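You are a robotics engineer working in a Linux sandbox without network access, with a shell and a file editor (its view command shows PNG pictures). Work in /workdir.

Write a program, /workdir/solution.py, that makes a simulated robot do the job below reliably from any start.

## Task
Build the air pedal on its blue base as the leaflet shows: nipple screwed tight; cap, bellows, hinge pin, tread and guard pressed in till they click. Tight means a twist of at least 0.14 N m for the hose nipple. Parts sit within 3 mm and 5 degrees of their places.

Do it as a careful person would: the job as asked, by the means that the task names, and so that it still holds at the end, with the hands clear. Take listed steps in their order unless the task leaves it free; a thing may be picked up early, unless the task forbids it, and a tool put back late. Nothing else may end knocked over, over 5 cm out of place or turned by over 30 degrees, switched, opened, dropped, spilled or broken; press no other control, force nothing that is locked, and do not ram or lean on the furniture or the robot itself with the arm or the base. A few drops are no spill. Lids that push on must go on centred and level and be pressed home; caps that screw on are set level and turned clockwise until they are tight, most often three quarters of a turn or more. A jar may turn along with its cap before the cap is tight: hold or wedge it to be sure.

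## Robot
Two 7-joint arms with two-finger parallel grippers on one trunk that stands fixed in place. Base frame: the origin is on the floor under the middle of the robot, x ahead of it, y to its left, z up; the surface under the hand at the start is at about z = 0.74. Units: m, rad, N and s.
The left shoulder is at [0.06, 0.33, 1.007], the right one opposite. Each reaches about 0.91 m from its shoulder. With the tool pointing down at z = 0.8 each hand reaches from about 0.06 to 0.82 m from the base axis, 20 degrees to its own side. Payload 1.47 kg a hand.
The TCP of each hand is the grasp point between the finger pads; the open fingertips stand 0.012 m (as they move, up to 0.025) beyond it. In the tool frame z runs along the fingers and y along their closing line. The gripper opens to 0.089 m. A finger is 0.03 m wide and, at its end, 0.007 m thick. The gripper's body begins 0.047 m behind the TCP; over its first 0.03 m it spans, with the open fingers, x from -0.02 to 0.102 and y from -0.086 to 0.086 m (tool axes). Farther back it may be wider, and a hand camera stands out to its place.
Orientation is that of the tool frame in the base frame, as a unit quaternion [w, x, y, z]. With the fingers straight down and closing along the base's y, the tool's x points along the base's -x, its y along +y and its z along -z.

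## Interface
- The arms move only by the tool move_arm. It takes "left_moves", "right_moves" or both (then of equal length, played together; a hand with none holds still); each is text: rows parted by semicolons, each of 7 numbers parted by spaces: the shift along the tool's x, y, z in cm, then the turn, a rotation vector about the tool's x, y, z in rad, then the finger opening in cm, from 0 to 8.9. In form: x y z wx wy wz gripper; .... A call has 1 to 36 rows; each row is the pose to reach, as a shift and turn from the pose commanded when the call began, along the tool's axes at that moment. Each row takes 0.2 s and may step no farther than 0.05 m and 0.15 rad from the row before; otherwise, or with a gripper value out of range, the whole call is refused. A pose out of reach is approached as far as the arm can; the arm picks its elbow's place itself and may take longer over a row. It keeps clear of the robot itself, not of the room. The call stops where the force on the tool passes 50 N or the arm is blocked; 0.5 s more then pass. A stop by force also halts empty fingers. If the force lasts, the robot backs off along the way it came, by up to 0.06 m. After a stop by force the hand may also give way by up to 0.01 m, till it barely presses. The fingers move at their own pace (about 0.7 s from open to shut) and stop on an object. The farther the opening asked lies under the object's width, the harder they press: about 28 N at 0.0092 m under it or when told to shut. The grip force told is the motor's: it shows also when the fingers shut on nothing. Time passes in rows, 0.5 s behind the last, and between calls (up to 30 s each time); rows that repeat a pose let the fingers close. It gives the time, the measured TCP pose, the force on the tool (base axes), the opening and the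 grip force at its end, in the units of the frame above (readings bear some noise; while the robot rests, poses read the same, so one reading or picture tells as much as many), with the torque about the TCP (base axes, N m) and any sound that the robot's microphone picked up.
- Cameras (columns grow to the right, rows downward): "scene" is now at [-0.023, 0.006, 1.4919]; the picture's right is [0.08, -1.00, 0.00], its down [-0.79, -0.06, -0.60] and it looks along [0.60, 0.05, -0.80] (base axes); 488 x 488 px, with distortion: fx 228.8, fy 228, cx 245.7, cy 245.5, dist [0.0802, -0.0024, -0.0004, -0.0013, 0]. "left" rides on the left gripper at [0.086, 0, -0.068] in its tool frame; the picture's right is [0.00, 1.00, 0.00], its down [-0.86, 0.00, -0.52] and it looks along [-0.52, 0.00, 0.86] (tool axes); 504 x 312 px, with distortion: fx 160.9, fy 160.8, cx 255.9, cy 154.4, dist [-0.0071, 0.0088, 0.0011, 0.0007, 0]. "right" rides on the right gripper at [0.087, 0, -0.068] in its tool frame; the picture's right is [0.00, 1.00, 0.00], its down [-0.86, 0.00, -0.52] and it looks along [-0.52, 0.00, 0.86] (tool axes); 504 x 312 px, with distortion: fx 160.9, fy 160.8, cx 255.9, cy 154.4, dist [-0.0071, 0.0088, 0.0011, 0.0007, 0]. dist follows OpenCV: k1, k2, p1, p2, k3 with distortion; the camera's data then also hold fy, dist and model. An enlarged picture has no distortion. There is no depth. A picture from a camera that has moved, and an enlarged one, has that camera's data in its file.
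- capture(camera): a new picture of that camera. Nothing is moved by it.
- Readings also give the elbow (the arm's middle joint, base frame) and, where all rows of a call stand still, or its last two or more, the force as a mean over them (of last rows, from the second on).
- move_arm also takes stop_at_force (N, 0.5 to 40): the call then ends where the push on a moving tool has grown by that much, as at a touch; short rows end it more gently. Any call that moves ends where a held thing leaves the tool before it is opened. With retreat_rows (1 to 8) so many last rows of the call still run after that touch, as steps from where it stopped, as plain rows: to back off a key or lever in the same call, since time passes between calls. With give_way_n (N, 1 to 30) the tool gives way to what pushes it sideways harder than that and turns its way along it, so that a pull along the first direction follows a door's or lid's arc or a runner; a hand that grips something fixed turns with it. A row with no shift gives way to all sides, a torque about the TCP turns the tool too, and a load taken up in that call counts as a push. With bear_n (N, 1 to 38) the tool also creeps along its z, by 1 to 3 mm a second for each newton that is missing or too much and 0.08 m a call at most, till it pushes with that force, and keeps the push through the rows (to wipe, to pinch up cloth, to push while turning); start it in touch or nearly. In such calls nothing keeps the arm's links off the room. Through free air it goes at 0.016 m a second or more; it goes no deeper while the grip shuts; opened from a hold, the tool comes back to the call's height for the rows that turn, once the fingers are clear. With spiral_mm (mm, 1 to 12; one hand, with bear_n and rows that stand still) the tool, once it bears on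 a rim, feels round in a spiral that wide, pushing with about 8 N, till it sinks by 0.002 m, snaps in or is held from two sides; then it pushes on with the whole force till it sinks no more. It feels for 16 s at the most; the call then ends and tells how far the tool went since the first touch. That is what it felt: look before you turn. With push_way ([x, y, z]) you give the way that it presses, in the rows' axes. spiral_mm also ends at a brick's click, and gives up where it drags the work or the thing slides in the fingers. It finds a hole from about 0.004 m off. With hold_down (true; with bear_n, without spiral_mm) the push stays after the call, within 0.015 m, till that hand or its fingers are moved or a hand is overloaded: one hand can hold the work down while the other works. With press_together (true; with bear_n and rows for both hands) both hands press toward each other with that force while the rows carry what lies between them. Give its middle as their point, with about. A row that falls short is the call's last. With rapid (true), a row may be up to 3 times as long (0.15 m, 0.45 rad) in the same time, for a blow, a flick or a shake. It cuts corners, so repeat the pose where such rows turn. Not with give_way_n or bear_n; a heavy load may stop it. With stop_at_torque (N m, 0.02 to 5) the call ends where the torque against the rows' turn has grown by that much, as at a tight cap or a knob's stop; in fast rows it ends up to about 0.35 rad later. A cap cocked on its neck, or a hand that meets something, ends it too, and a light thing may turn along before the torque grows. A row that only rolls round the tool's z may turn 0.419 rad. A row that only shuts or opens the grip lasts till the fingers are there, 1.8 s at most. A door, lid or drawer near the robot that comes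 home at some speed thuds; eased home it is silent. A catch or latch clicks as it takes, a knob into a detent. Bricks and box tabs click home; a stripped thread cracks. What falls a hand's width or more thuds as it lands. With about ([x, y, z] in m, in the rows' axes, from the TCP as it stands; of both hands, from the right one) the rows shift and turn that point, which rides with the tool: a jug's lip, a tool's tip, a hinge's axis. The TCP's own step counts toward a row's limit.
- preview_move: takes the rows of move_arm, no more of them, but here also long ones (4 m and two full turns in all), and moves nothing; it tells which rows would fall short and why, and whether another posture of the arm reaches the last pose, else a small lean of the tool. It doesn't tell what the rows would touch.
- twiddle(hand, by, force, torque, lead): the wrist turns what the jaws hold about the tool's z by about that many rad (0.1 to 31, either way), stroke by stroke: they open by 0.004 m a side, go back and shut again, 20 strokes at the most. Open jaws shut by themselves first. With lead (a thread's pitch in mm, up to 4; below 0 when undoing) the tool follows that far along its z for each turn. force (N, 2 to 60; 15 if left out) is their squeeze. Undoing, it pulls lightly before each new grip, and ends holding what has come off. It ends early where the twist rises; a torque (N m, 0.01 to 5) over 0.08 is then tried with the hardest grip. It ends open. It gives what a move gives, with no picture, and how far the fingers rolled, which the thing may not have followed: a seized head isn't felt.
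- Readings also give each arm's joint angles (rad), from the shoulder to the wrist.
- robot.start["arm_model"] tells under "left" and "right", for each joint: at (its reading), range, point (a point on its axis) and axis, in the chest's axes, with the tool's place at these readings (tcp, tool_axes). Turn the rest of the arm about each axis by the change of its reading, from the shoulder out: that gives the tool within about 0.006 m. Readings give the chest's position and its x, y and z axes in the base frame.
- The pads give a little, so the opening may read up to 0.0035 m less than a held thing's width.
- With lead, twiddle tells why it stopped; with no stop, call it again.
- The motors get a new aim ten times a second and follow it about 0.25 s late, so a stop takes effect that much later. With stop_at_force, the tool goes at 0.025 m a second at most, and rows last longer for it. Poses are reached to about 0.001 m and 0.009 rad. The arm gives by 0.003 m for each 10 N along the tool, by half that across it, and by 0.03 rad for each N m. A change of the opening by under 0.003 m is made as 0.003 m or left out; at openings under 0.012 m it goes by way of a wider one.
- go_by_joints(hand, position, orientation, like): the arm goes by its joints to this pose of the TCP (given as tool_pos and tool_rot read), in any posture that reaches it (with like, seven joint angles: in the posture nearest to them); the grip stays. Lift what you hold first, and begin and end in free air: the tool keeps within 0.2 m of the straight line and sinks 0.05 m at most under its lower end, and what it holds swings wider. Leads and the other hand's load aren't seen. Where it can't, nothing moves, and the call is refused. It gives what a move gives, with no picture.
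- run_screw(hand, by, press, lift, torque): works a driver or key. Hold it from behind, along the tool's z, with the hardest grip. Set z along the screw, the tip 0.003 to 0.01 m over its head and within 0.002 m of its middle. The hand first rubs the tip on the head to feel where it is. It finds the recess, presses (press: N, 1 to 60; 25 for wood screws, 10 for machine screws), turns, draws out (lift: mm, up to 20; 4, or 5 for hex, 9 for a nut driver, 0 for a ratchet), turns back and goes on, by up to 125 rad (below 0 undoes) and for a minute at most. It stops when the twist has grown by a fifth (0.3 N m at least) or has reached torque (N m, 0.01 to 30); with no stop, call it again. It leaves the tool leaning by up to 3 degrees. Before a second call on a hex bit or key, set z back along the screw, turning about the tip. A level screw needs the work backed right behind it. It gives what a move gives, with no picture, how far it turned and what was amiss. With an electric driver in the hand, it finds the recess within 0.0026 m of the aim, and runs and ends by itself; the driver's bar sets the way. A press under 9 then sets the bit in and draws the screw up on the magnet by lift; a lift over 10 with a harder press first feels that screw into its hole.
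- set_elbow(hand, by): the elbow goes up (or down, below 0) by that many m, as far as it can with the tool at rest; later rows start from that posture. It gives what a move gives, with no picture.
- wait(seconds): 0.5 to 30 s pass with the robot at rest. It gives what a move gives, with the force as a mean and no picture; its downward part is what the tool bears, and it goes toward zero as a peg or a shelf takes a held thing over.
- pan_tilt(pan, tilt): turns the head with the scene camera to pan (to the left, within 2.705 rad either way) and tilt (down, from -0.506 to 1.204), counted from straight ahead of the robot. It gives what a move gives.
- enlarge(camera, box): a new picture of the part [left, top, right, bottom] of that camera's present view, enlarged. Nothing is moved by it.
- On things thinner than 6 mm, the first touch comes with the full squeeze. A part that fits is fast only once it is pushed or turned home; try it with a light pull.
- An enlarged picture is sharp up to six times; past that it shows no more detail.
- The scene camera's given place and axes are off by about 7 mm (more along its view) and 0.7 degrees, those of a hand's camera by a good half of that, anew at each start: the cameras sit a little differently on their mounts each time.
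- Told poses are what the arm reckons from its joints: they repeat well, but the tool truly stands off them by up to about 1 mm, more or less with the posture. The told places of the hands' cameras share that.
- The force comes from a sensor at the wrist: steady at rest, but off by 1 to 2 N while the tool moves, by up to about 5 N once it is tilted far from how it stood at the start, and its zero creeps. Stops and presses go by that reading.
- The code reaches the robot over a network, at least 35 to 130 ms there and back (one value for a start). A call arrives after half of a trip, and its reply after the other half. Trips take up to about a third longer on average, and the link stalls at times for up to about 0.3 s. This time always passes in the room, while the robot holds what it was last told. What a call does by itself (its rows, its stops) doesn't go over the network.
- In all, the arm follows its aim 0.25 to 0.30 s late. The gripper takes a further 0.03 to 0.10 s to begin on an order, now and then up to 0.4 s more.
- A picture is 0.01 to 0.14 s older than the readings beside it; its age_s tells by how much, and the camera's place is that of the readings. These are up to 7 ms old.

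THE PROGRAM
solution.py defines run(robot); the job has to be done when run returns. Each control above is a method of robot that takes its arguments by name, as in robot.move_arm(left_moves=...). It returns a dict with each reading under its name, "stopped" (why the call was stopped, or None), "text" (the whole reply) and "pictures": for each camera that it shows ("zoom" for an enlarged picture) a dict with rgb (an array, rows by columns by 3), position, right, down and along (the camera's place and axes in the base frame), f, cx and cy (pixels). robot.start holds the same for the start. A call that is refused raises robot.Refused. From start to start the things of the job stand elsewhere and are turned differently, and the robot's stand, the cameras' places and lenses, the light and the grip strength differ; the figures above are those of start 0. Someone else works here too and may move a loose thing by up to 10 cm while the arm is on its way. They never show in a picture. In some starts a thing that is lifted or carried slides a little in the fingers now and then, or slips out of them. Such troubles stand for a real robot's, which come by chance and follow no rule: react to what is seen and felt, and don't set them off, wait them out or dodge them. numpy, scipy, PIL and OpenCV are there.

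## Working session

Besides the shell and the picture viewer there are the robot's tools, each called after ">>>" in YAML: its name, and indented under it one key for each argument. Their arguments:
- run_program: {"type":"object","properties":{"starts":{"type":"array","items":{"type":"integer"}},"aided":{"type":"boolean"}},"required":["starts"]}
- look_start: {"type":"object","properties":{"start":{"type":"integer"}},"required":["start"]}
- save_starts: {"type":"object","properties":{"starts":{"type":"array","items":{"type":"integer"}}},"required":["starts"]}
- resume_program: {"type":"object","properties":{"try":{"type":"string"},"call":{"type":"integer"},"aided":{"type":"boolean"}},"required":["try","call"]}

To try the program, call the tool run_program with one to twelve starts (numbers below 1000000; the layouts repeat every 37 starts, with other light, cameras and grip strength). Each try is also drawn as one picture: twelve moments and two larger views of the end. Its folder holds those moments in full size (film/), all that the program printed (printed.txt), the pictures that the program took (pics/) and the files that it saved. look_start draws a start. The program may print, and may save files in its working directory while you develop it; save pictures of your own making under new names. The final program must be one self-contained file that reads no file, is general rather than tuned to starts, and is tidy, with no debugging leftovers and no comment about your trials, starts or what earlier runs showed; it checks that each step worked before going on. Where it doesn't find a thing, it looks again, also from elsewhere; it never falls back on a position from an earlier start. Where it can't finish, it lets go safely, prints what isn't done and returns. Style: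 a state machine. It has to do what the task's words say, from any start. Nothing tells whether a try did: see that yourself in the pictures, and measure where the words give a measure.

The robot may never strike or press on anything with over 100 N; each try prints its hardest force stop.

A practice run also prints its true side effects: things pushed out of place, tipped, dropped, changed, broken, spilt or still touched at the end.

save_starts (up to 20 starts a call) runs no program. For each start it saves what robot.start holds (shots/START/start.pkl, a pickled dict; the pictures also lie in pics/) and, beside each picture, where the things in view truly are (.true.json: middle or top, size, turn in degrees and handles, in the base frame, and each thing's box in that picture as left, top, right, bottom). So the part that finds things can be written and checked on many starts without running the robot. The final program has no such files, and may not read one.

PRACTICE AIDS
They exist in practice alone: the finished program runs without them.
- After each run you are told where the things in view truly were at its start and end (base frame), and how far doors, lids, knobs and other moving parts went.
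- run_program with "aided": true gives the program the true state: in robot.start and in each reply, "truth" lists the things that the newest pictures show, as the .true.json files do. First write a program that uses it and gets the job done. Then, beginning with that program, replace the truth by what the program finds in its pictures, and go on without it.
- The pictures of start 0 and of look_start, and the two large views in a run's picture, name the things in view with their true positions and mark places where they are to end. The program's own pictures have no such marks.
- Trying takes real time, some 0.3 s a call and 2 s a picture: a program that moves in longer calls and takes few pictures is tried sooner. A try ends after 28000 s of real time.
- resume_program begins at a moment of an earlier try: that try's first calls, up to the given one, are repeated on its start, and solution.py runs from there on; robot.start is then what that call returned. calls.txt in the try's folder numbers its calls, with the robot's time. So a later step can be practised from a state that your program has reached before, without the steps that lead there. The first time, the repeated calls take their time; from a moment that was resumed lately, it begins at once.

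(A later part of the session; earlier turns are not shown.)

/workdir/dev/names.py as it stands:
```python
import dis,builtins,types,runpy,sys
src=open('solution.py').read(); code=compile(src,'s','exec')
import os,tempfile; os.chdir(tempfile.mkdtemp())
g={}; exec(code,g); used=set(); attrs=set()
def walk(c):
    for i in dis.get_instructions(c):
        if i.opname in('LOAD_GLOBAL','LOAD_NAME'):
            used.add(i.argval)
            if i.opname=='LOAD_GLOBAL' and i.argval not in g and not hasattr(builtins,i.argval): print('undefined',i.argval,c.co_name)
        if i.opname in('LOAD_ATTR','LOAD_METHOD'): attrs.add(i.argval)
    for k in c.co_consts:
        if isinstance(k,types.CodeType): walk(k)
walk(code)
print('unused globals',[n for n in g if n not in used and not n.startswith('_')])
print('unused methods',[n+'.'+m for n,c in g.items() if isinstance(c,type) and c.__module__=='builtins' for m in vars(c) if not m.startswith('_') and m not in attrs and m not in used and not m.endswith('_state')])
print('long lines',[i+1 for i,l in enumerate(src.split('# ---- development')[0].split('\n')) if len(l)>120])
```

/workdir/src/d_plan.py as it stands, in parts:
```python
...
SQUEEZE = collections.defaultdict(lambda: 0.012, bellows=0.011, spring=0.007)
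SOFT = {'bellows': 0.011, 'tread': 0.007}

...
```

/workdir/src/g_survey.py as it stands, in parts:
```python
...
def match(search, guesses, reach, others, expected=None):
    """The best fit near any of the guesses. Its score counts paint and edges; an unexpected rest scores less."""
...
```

```bash
cd /workdir; grep -m1 -B16 -A14 'missed the cap' runs/047_start100013/log.txt | grep -v 'true base' | cut -c1-160; echo; grep -m1 -B16 -A12 'missed the bellows' runs/047_start100018/log.txt | grep -v 'true base' | cut -c1-160; python3 dev/ov.py 47_100013 4 0.75 21 25 26
```

```text
TAKE step 1 cap  [calls 122 views 49 real 660s] r tilt 0 yaw -90 camv
   plan cap right cost 1.43 w 15 tilt 59 yaw -164 cam^ 
      t: 310.9 r r1 p[329.9 -470.1 980.1] F[0.6 0.6 -0.1] M[-0.08 0.08 0.00] o32.9/0  
      t: 314.1 r J p[725.9 -437.8 799.4] F[0.3 0.5 0.2] M[-0.04 0.05 -0.02] o32.9/0  
      t: 315.1 r r2 p[725.8 -437.9 799.3] F[0.2 0.6 0.3] M[-0.05 0.05 -0.04] o32.9/0  
    ~ true cap [798.0 -416.0 747.0] yaw 108.0 tilt 90 mine [800.4 -416.9 747.3]
   seek v49 right cap 1.24 at [793.8 -415.5 746.9] moved [-6.5 1.4 -0.4][-0.0 0.0 2.4]
      t: 318.4 r r6 p[749.3 -429.7 781.3] F[0.4 0.4 0.4] M[-0.03 0.08 -0.01] o32.9/0  
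    ~ true cap [798.0 -416.0 747.0] yaw 108.0 tilt 90 mine [793.8 -415.5 746.9]
   refine v50 take_state cap 0.87 [0.0 -0.2 0.0][-0.0 0.0 0.4]
   refine v50 take_state cap 0.86 [0.1 -0.1 -0.2][-0.0 0.0 -0.2]
      t: 319.3 r r1 p[752.6 -428.8 779.4] F[0.4 0.3 0.1] M[-0.03 0.03 -0.01] o32.9/0  
      t: 321.9 r r10 p[773.4 -422.0 766.6] F[0.3 0.5 0.6] M[-0.05 0.08 -0.03] o32.9/0  
      t: 323.1 r r1 p[773.3 -422.1 766.4] F[0.5 0.3 0.3] M[-0.04 0.07 0.01] o1.9/0  
      t: 324.1 r r1 p[773.3 -422.1 766.4] F[0.5 0.4 0.3] M[-0.04 0.06 -0.01] o20.0/0  
      t: 326.1 r r7 p[719.8 -439.6 798.8] F[0.5 0.6 0.2] M[-0.05 0.06 -0.03] o20.0/0  
!! SETBACK the fingers have missed the cap
RECOVER step 1 cap  [calls 131 views 51 real 684s] r tilt 60 yaw -161 cam^
      t: 326.9 l r1 p[329.3 469.7 979.6] F[0.3 0.2 0.0] M[-0.02 0.04 0.00] o88.8/0  
      t: 327.7 r r1 p[719.8 -439.5 798.7] F[0.5 0.7 0.3] M[-0.05 0.06 -0.03] o20.0/0  
SURVEY step 1 cap  [calls 133 views 51 real 686s] r tilt 60 yaw -161 cam^
      t: 331.0 r J p[329.9 -469.6 979.7] F[0.5 0.5 -0.3] M[-0.05 0.06 0.00] o20.0/0  
   base v51 scene [0.78] at [691.1 -53.3 740.0] -1.0 moved [-0.0 -0.1 0.0][0.0 0.0 -0.0]
   seek v53 scene cap 1.10 at [803.9 -417.5 747.4] moved [10.0 -2.0 0.7][0.0 -0.0 -5.3]
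TAKE step 1 cap  [calls 134 views 54 real 696s] r tilt 0 yaw -90 camv
   plan cap left cost inf w 15 tilt 0 yaw 12 camv 
SHOVE step 1 cap  [calls 134 views 54 real 707s] r tilt 0 yaw -90 camv
      t: 342.7 r J p[758.9 -449.0 866.7] F[0.8 0.6 0.2] M[-0.08 0.10 -0.02] o20.0/0  
      t: 344.3 r r2 p[759.0 -449.0 867.0] F[0.6 0.5 0.2] M[-0.07 0.09 -0.01] o88.8/0  
    ~ true cap [801.0 -416.0 747.0] yaw 100.0 tilt 90 mine [803.9 -417.5 747.4]
   seek v54 right cap 1.32 at [798.5 -415.0 747.6] moved [-5.4 2.6 0.2][-0.0 0.0 -1.3]

      t: 508.2 l r1 p[330.2 470.0 979.4] F[-0.5 0.2 -0.2] M[-0.02 -0.07 -0.01] o62.3/0  
      t: 511.4 l J p[422.4 161.8 834.7] F[-0.4 0.3 -0.3] M[-0.03 -0.07 -0.01] o62.3/0  
      t: 512.5 l r2 p[422.4 162.4 834.8] F[-0.6 0.5 -0.4] M[-0.07 -0.09 -0.01] o62.3/0  
    ~ true bellows [424.0 163.0 755.0] yaw -34.0 tilt 0 mine [422.9 162.5 754.6]
   seek v70 left bellows 1.00 at [422.6 162.6 755.5] moved [-0.4 0.0 0.9][-0.0 -0.0 -0.0]
      t: 515.4 l r6 p[422.5 162.3 800.2] F[-0.4 0.5 0.0] M[-0.08 -0.06 -0.01] o62.3/0  
    ~ true bellows [424.0 163.0 755.0] yaw -34.0 tilt 0 mine [422.6 162.6 755.5]
   refine v71 take_state bellows 0.65 [0.1 -0.2 -0.3][-0.0 0.0 0.0]
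   refine v71 take_state bellows 0.63 [0.1 -0.2 -0.1][-0.0 0.1 0.0]
      t: 516.8 l r1 p[422.4 162.4 796.3] F[-0.9 0.5 0.1] M[-0.07 -0.13 -0.01] o62.3/0  
      t: 519.5 l r10 p[422.7 162.2 770.3] F[-0.8 0.4 -0.3] M[-0.05 -0.13 -0.01] o62.3/0  
      t: 521.0 l r1 p[423.0 162.2 771.3] F[-2.8 1.8 6.7] M[-0.09 -0.05 0.03] o31.6/22  
      t: 522.0 l r1 p[423.0 162.4 770.0] F[-0.7 0.6 -0.4] M[-0.09 -0.11 -0.01] o49.3/0  
      t: 524.1 l r7 p[423.6 162.6 835.4] F[-0.4 0.6 -0.2] M[-0.08 -0.07 -0.02] o49.3/0  
!! SETBACK the fingers have missed the bellows
RECOVER step 2 bellows  [calls 236 views 72 real 992s] l tilt 0 yaw 157 camv
      t: 525.0 l r1 p[423.4 162.6 835.3] F[-0.5 0.3 -0.1] M[-0.05 -0.08 -0.02] o49.3/0  
      t: 525.8 r r1 p[329.6 -469.6 980.0] F[-0.2 -0.4 0.1] M[0.05 -0.03 0.00] o0.0/23  
SURVEY step 2 bellows  [calls 238 views 72 real 994s] l tilt 0 yaw 157 camv
      t: 529.2 l J p[329.9 470.3 979.8] F[-0.6 0.4 -0.5] M[-0.05 -0.09 -0.01] o49.3/0  
   base v72 scene [0.81] at [592.9 -52.0 740.0] -0.8 moved [-0.0 0.1 0.0][0.0 -0.0 0.0]
   seek v74 scene bellows 1.15 at [422.9 162.5 754.6] moved [0.3 0.2 -0.8][0.0 -0.1 -0.0]
TAKE step 2 bellows  [calls 239 views 75 real 1004s] l tilt 0 yaw 90 camv
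   plan bellows left cost 0.03 w 44 tilt 0 yaw 135 camv 
      t: 532.4 l r1 p[330.1 470.1 979.7] F[-0.6 0.4 -0.6] M[-0.05 -0.10 -0.01] o62.0/0  
      t: 535.1 l J p[422.4 162.1 834.6] F[-0.4 0.5 -0.2] M[-0.07 -0.07 -0.01] o62.3/0  
      t: 536.2 l r2 p[422.7 162.7 834.4] F[-0.6 0.2 -0.3] M[-0.03 -0.09 0.00] o62.3/0  
```

View /tmp/m.png

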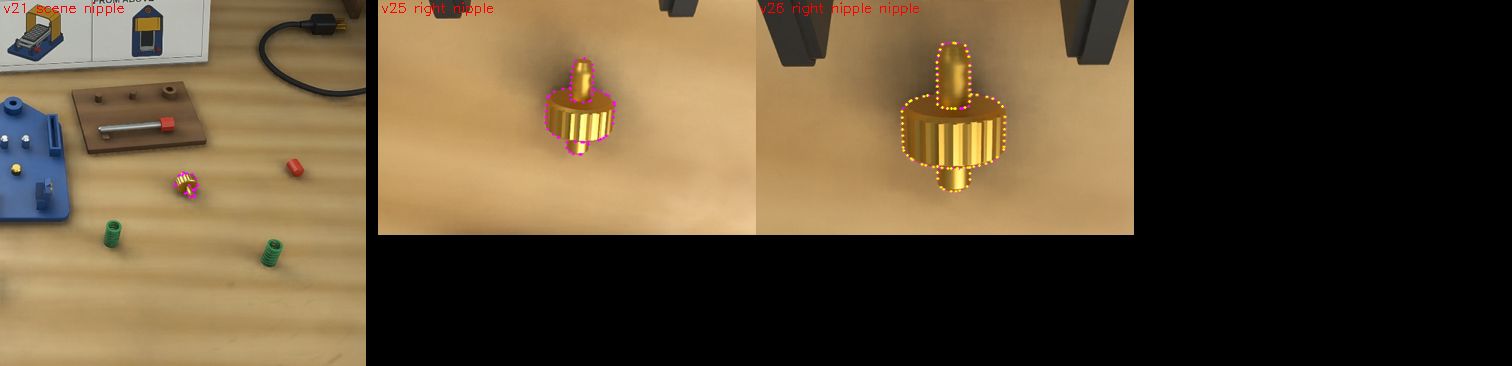

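```bash
cd /workdir; grep -h 'calibrate\|true base' runs/047_start100013/log.txt | head -10; cat > /tmp/cerr.py <<'EOF'
import glob,re,collections,numpy as np
np.set_printoptions(precision=1,suppress=True,linewidth=200)
for f in sorted(glob.glob('runs/04[3467]_start*/log.txt')):
    L=open(f).read().split('\n'); E=collections.defaultdict(list); cal={}; last=None; tb=None
    for i,l in enumerate(L):
        m=re.match(r'    ~ true base \[(.*?)\]',l)
        if m and tb is None: tb=np.array(m.group(1).split(),float)
        m=re.match(r'   calibrate (left|right) (\S+) mount (\S.*?\]\[.*?\]) base \[(.*?)\]',l)
        if m: cal[m.group(1)]=(m.group(2),m.group(3),np.array(m.group(4).split(),float))
        m=re.match(r'   seek v\d+ (left|right) (nipple|cap|spring|bellows) ',l)
        if m: last=(m.group(1),m.group(2),i)
        m=re.match(r'    ~ true (\w+) \[(.*?)\].*mine \[(.*?)\]',l)
        if m and last and m.group(1)==last[1] and i-last[2]<5:
            e=np.array(m.group(3).split(),float)-np.array(m.group(2).split(),float)
            if np.linalg.norm(e)<10: E[last[0]].append(np.linalg.norm(e[:2]))
    print(f[5:-8],' | '.join('%s %s %s b%s err %s'%(s[0],cal[s][0],cal[s][1],(cal[s][2]-tb)[:2],np.array(E[s][:5])) for s in cal))
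EOF
python3 /tmp/cerr.py
```

```text
    ~ true base [694.0 -50.0 763.0] yaw -90.0 tilt 0 
    ~ true base [694.0 -50.0 763.0] yaw -90.0 tilt 0 
    ~ true base [694.0 -50.0 763.0] yaw -90.0 tilt 0 
   calibrate left 0.74 mount [-0.6 -0.3 0.1][-0.29 -0.08 -0.16] base [694.8 -50.0 740.0]
    ~ true base [694.0 -50.0 763.0] yaw -90.0 tilt 0 
    ~ true base [694.0 -50.0 763.0] yaw -90.0 tilt 0 
    ~ true base [694.0 -50.0 763.0] yaw -90.0 tilt 0 
   calibrate right 0.74 mount [-3.5 -1.7 1.8][0.20 0.26 -0.03] base [691.8 -50.4 740.0]
   calibrate scene 0.78 mount [3.4 -3.0 -18.1][0.71 -0.06 -0.26] base [691.8 -50.4 740.0]
    ~ true base [694.0 -50.0 763.0] yaw -90.0 tilt 0 
043_start28 l 0.70 [-1.7 5.0 -6.0][-0.07 0.25 0.18] b[0.2 0.6] err [0.3 0.9] | r 0.73 [-4.6 -2.0 0.4][0.18 0.11 0.25] b[ 0.9 -1. ] err []
044_start1 l 0.73 [-1.2 1.2 4.6][0.52 0.15 0.10] b[-0.9  0. ] err [0.5 1.3 0.8 0.6 0.7] | r 0.75 [3.1 1.2 3.4][-0.39 0.21 0.12] b[-0.1  1. ] err [1.1]
044_start10 l 0.67 [-2.9 -1.8 2.3][0.10 0.06 -0.02] b[-0.3  0.3] err [0.3 0.2 0.9 0.2] | r 0.78 [0.5 -1.7 -3.7][0.42 -0.05 0.12] b[-0.6 -0.5] err [1.8 1.7 1.6]
044_start14 l 0.75 [0.3 2.5 -4.8][-0.08 0.05 0.02] b[-0.4  1. ] err [1.2 0.6 1.2] | r 0.78 [0.7 -0.0 -2.6][0.17 -0.12 -0.07] b[0.2 1.6] err [1.2 1.5 0.9]
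044_start16 l 0.77 [1.9 -3.0 3.1][0.24 -0.08 -0.08] b[0.  0.6] err [0.4 0.3 0.3 0.9 1.4] | r 0.77 [3.9 1.7 -2.4][0.30 0.14 0.15] b[1.2 0.3] err [0.4]
044_start2 l 0.71 [-2.2 1.7 12.6][0.00 0.11 -0.10] b[-0.3  0.2] err [1.  0.6] | r 0.77 [3.5 -0.5 -3.2][0.33 0.09 0.11] b[1.  1.4] err [2.1 1.7 1.  1.7 1.8]
044_start3 l 0.78 [-0.7 -1.4 7.5][0.64 0.23 0.15] b[0.1 0.3] err [0.4 0.1 0.6 0.5] | r 0.75 [1.1 -0.6 3.1][-0.30 -0.05 0.06] b[0.3 1.3] err [1.7 0.8]
044_start30 l 0.74 [0.0 2.0 4.1][0.47 0.23 -0.09] b[1.  0.6] err [1.7 1.  1.4] | r 0.78 [1.0 3.3 7.2][0.45 0.41 0.26] b[0.7 0.2] err [1.2 1.7 1.2]
044_start32 l 0.75 [1.1 2.9 0.8][0.06 0.31 0.00] b[0.  0.2] err [0.7 0.5 0.5 0.6] | r 0.77 [-2.2 0.8 3.5][0.35 -0.26 -0.19] b[-1.2  0.8] err [1.5 0.4]
044_start33 l 0.75 [5.4 -1.3 2.2][-0.16 0.28 0.12] b[ 0.4 -0.4] err [1.3 1.1 1.8 0.4 0.7] | r 0.78 [-0.8 0.8 8.4][-0.02 0.11 0.07] b[-0.7 -0.4] err [0.8 1.4 1.5]
044_start34 l 0.76 [-2.4 -1.1 10.0][0.16 -0.09 -0.05] b[-0.1  0.4] err [0.4 0.1 1.1 0.3 0.2] | r 0.76 [-1.1 7.4 -3.4][0.06 0.03 0.07] b[0.5 0.7] err [0.3]
044_start35 l 0.82 [3.4 2.9 -0.2][0.35 0.16 0.05] b[-0.3  0.2] err [0.1 0.1 0.5 0.7] | r 0.74 [-0.6 -1.5 -8.7][0.27 -0.14 0.06] b[-0.9  0.6] err [0.8 0.8]
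044_start5 l 0.76 [4.3 1.9 -4.6][0.03 0.00 -0.06] b[-0.4  0.2] err [0.5 0.5 0.6 0.9] | r 0.79 [0.2 1.8 3.1][-0.01 0.11 0.10] b[-0.8  0.3] err [1.1]
046_start100005 l 0.68 [-1.7 -1.5 6.4][0.53 0.49 0.11] b[0.4 0.3] err [0.4 0.3 0.1 0.8 0.8] | r 0.70 [0.9 0.8 -3.1][-0.22 0.03 0.11] b[-0.2 -1.2] err [1.9 1.3 1.7]
046_start100007 l 0.76 [1.6 -1.1 -6.1][0.20 -0.31 -0.22] b[-0.2  0.1] err [0.9 0.6 0.8 0.7 0.4] | r 0.70 [2.9 2.5 6.7][0.32 0.24 0.15] b[-1.4  0.1] err [1.9 1.4]
046_start100008 l 0.73 [1.0 1.8 -2.1][-0.18 0.05 0.00] b[-0.1  0.1] err [0.6 0.6 0.4 0.5 0.6] | r 0.74 [4.4 -0.6 0.5][-0.36 -0.09 -0.07] b[-0.7  0.7] err [1.1]
047_start100012 l 0.77 [0.8 -3.7 8.8][-0.07 -0.04 -0.03] b[0.3 0.7] err [1.1 1.3 0.1 0.6 0.7] | r 0.76 [0.8 -1.9 -5.4][0.12 0.07 0.08] b[1.5 0.5] err [1.2]
047_start100013 l 0.74 [-0.6 -0.3 0.1][-0.29 -0.08 -0.16] b[0.8 0. ] err [1.9] | r 0.74 [-3.5 -1.7 1.8][0.20 0.26 -0.03] b[-2.2 -0.4] err [4.1 4.  3.6 4.2 3.2]
047_start100014 l 0.79 [-1.5 1.3 2.7][0.20 0.04 0.04] b[-0.2  0.4] err [0.2 0.4 0.5 0.8 0.4] | r 0.79 [-1.4 -0.8 4.8][0.07 -0.31 -0.31] b[0.5 0.4] err [0.6 0.1]
047_start100015 l 0.70 [-2.9 -1.9 -0.9][-0.03 -0.15 -0.17] b[-0.4  1. ] err [0.8] | r 0.76 [-0.8 0.1 6.7][0.14 -0.07 -0.03] b[-0.3  1.2] err [1.2 1.3 1.  1.2 1.3]
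047_start100016 l 0.77 [0.2 1.9 -8.3][0.35 -0.17 -0.09] b[0.4 0.2] err [1.3 1.1 0.3 0.6] | r 0.75 [-2.3 1.1 -6.8][0.09 -0.30 -0.16] b[1.6 0.1] err [1.]
047_start100017 l 0.70 [-6.8 2.4 12.0][0.21 0.11 -0.07] b[-0.2  0.6] err [1.2 0.4 0.4 0.4 0.9] | r 0.74 [-1.2 -1.2 3.6][0.10 0.00 0.01] b[-1.4  0.6] err [2.2]
047_start100018 l 0.75 [-1.5 -1.8 -11.5][0.13 -0.03 -0.00] b[-0.9 -0.4] err [1.3 1.3 1.5 1.5] | r 0.78 [3.1 -0.4 4.7][-0.29 0.33 0.19] b[-1. -1.] err [1.6 1.8 1.8 0.6 1.4]
047_start100019 l 0.79 [1.0 -2.2 -0.9][0.31 0.20 0.21] b[-0.5  0.1] err [1.  0.1 1. ] | r 0.78 [-2.7 1.4 8.4][-0.10 0.05 0.26] b[ 0.4 -0.9] err [0.7 0.4 0.3]
047_start100020 l 0.78 [2.6 1.9 1.9][0.33 0.12 0.08] b[0.5 0.2] err [0.5 0.1 2.  2.4 1.6] | r 0.77 [-3.2 -1.9 -3.3][0.09 -0.14 -0.06] b[-0.3 -0.9] err [0.7 1.2 1.6]
047_start100021 l 0.76 [0.0 0.8 -4.5][-0.05 0.22 0.00] b[0.4 0.5] err [0.9 0.8 0.2 0.2] | r 0.81 [1.5 -4.1 3.6][0.18 0.19 0.13] b[-0.2 -1.1] err [1.2 1.3 0.8]
047_start100022 l 0.83 [0.7 2.6 8.6][0.32 -0.19 -0.14] b[-0.1  1. ] err [1.1 1.8 1.1] | r 0.80 [1.5 -1.2 6.7][0.18 0.10 0.21] b[-0.5  1.2] err [1.2 1.3 1.5]
047_start100023 l 0.77 [2.6 1.3 -2.0][0.09 0.02 0.00] b[-0.6  0.5] err [1.5 1.1 0.6 1.1 1.1] | r 0.81 [-3.6 -3.5 1.3][0.13 0.02 0.02] b[-0.5  1.3] err [1.3 1.5 0.9 1.5 2.1]
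```

```bash
cd /workdir; python3 dev/ov.py 47_100013 3 1.0 3-8; sed -n '1,45p' runs/047_start100013/log.txt | grep -v true | cut -c1-120
```

```text
ORIENT step 0 nipple  [calls 0 views 0 real 0s] l tilt 0 yaw 0 camv
      t: 2.0 l J p[330.1 470.1 980.0] F[-0.3 0.1 -0.1] M[-0.01 -0.04 -0.01] o88.8/0  
      t: 4.7 r J p[330.2 -470.6 979.9] F[0.0 0.3 -0.1] M[-0.04 0.00 -0.01] o88.8/0  
   seek v1 scene base 0.69 at [669.6 -48.2 762.5] moved [4.9 -0.9 -0.0][-0.1 0.2 0.2]
      t: 9.9 l J p[666.2 -18.0 909.5] F[-0.1 0.2 -0.5] M[-0.03 -0.03 -0.02] o88.8/0  
      t: 10.9 l r2 p[667.3 -16.9 910.1] F[-0.4 0.1 -0.2] M[-0.02 -0.06 0.00] o88.8/0  
      t: 13.9 l J p[620.2 -2.5 897.8] F[-0.5 0.1 -0.2] M[-0.02 -0.08 0.01] o88.8/0  
      t: 14.9 l r2 p[620.3 -2.6 897.6] F[-0.4 0.3 -0.1] M[-0.05 -0.06 -0.01] o88.8/0  
      t: 17.3 l J p[608.3 -40.1 899.0] F[-0.3 0.5 -0.4] M[-0.07 -0.04 -0.01] o88.8/0  
      t: 18.3 l r2 p[608.1 -40.1 900.2] F[-0.2 0.2 -0.2] M[-0.03 -0.03 -0.01] o88.8/0  
   calibrate left 0.74 mount [-0.6 -0.3 0.1][-0.29 -0.08 -0.16] base [694.8 -50.0 740.0]
      t: 22.0 l J p[509.5 258.9 1002.3] F[-0.1 0.2 0.0] M[-0.02 -0.02 -0.01] o88.8/0  
      t: 24.6 l J p[330.0 470.1 979.6] F[0.1 0.2 0.0] M[-0.02 0.01 0.00] o88.8/0  
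      t: 27.6 r J p[686.4 -85.1 909.7] F[0.0 0.2 -0.1] M[-0.03 -0.01 0.00] o88.8/0  
      t: 29.4 r r2 p[686.7 -84.2 909.7] F[-0.2 0.4 -0.4] M[-0.04 -0.04 -0.01] o88.8/0  
      t: 31.7 r J p[684.2 -79.9 910.6] F[0.1 0.2 0.2] M[-0.02 0.00 0.01] o88.8/0  
      t: 32.7 r r2 p[683.8 -79.8 909.9] F[-0.1 -0.2 -0.1] M[0.03 -0.03 0.00] o88.8/0  
      t: 35.7 r J p[667.9 -31.4 909.7] F[0.5 0.1 -0.1] M[-0.01 0.06 -0.01] o88.8/0  
      t: 36.7 r r2 p[668.1 -31.6 909.9] F[0.5 0.2 0.1] M[-0.04 0.07 -0.01] o88.8/0  
   calibrate right 0.74 mount [-3.5 -1.7 1.8][0.20 0.26 -0.03] base [691.8 -50.4 740.0]
      t: 40.1 r J p[535.1 -292.8 1046.0] F[-0.3 0.0 -0.3] M[0.00 -0.04 0.00] o88.8/0  
      t: 42.6 r J p[329.4 -470.4 979.8] F[0.3 0.2 0.0] M[-0.03 0.06 0.00] o88.8/0  
   calibrate scene 0.78 mount [3.4 -3.0 -18.1][0.71 -0.06 -0.26] base [691.8 -50.4 740.0]
   seek v10 scene base 0.86 at [693.5 -50.6 762.7] moved [6.4 -0.2 0.2][-0.1 -0.1 0.6]
SURVEY step 0 nipple  [calls 18 views 11 real 78s] l tilt 0 yaw 90 camv
   base v11 scene [0.79] at [692.0 -50.6 739.9] 0.6 moved [-1.6 0.1 -0.1][-0.1 0.0 -0.0]
   seek v13 scene board 0.87 at [765.3 -209.2 750.6] moved [8.0 -1.8 0.1][-0.1 0.0 6.7]
   seek v14 scene rest 0.30 at [922.8 -456.0 748.0] moved [0.7 1.4 0.0][-0.0 0.0 -2.8]
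   seek v15 scene rest 0.52 at [560.1 134.7 748.0] moved [-0.5 -0.1 -0.0][0.0 0.0 -1.7]
   seek v16 scene guard 1.03 at [835.0 205.5 764.9] moved [4.0 0.1 -0.1][0.0 -0.1 -0.2]
   seek v17 scene treadle 1.01 at [715.9 70.0 752.9] moved [0.9 0.2 -0.1][0.1 0.2 -2.2]
   seek v18 scene tread 1.13 at [486.8 141.0 752.9] moved [-6.4 -0.7 7.7][-6.6 -10.9 -4.0]
   seek v19 scene bellows 1.14 at [520.9 -2.1 754.6] moved [0.3 -0.1 0.1][-0.0 -0.1 0.0]
```

View /tmp/m.png

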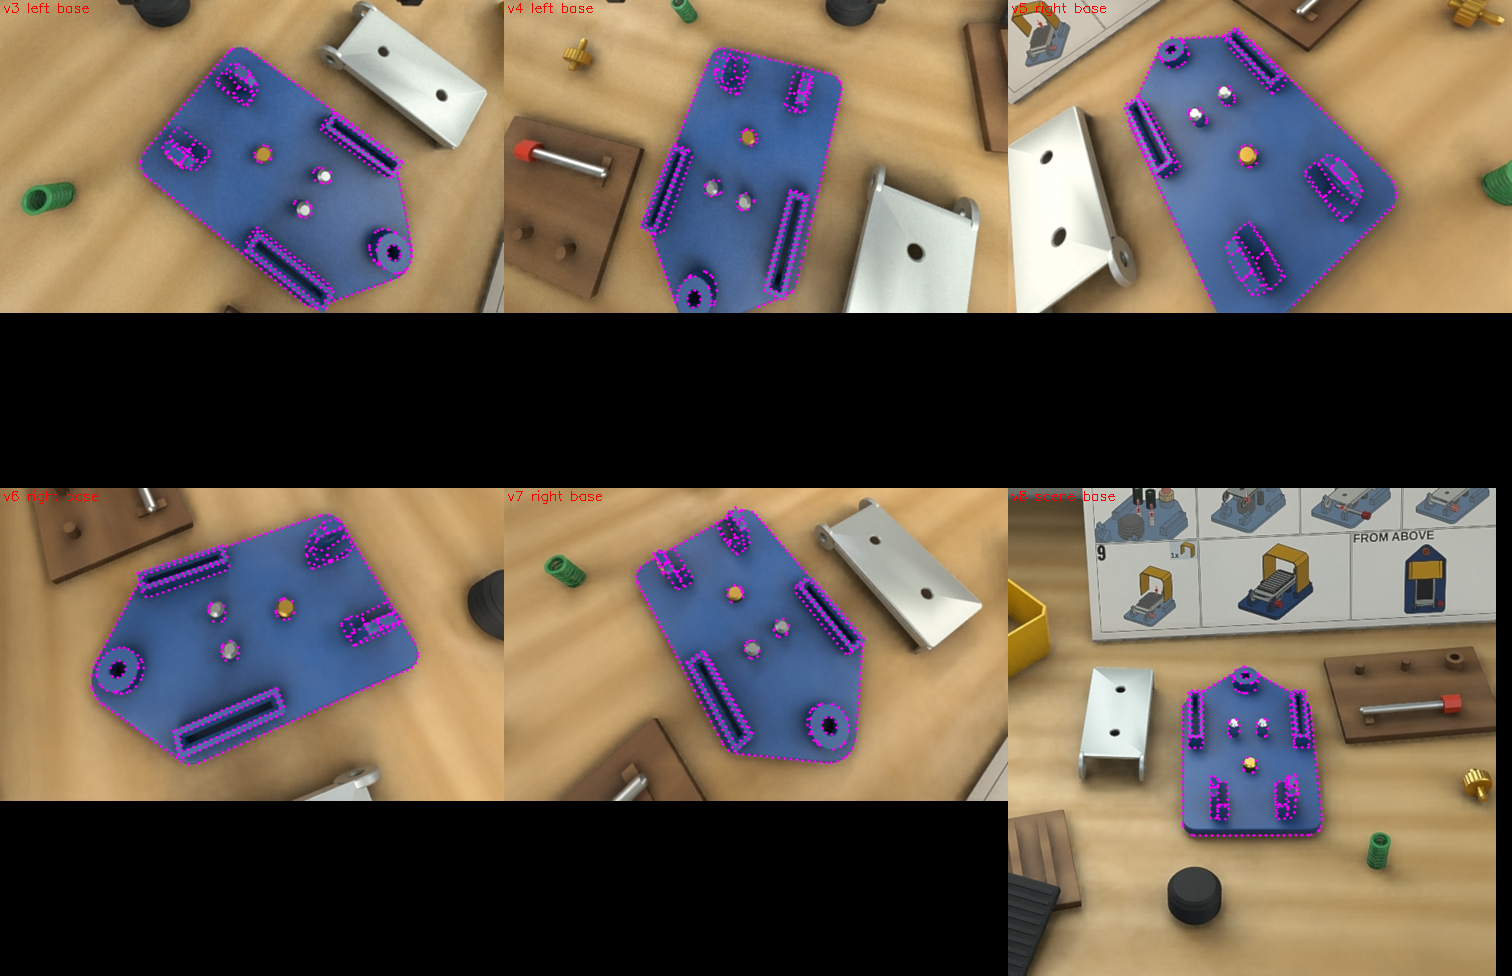

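```bash
cd /workdir; sed -i "s/SOFT = {'bellows': 0.011,/SOFT = {'bellows': 0.015,/" src/d_plan.py; grep -n '^SOFT' src/d_plan.py; bash dev/mk.sh dev/z_debug.py; python3 dev/names.py
```

```text
63:SOFT = {'bellows': 0.015, 'tread': 0.007}
unused globals ['run']
unused methods []
long lines []
```

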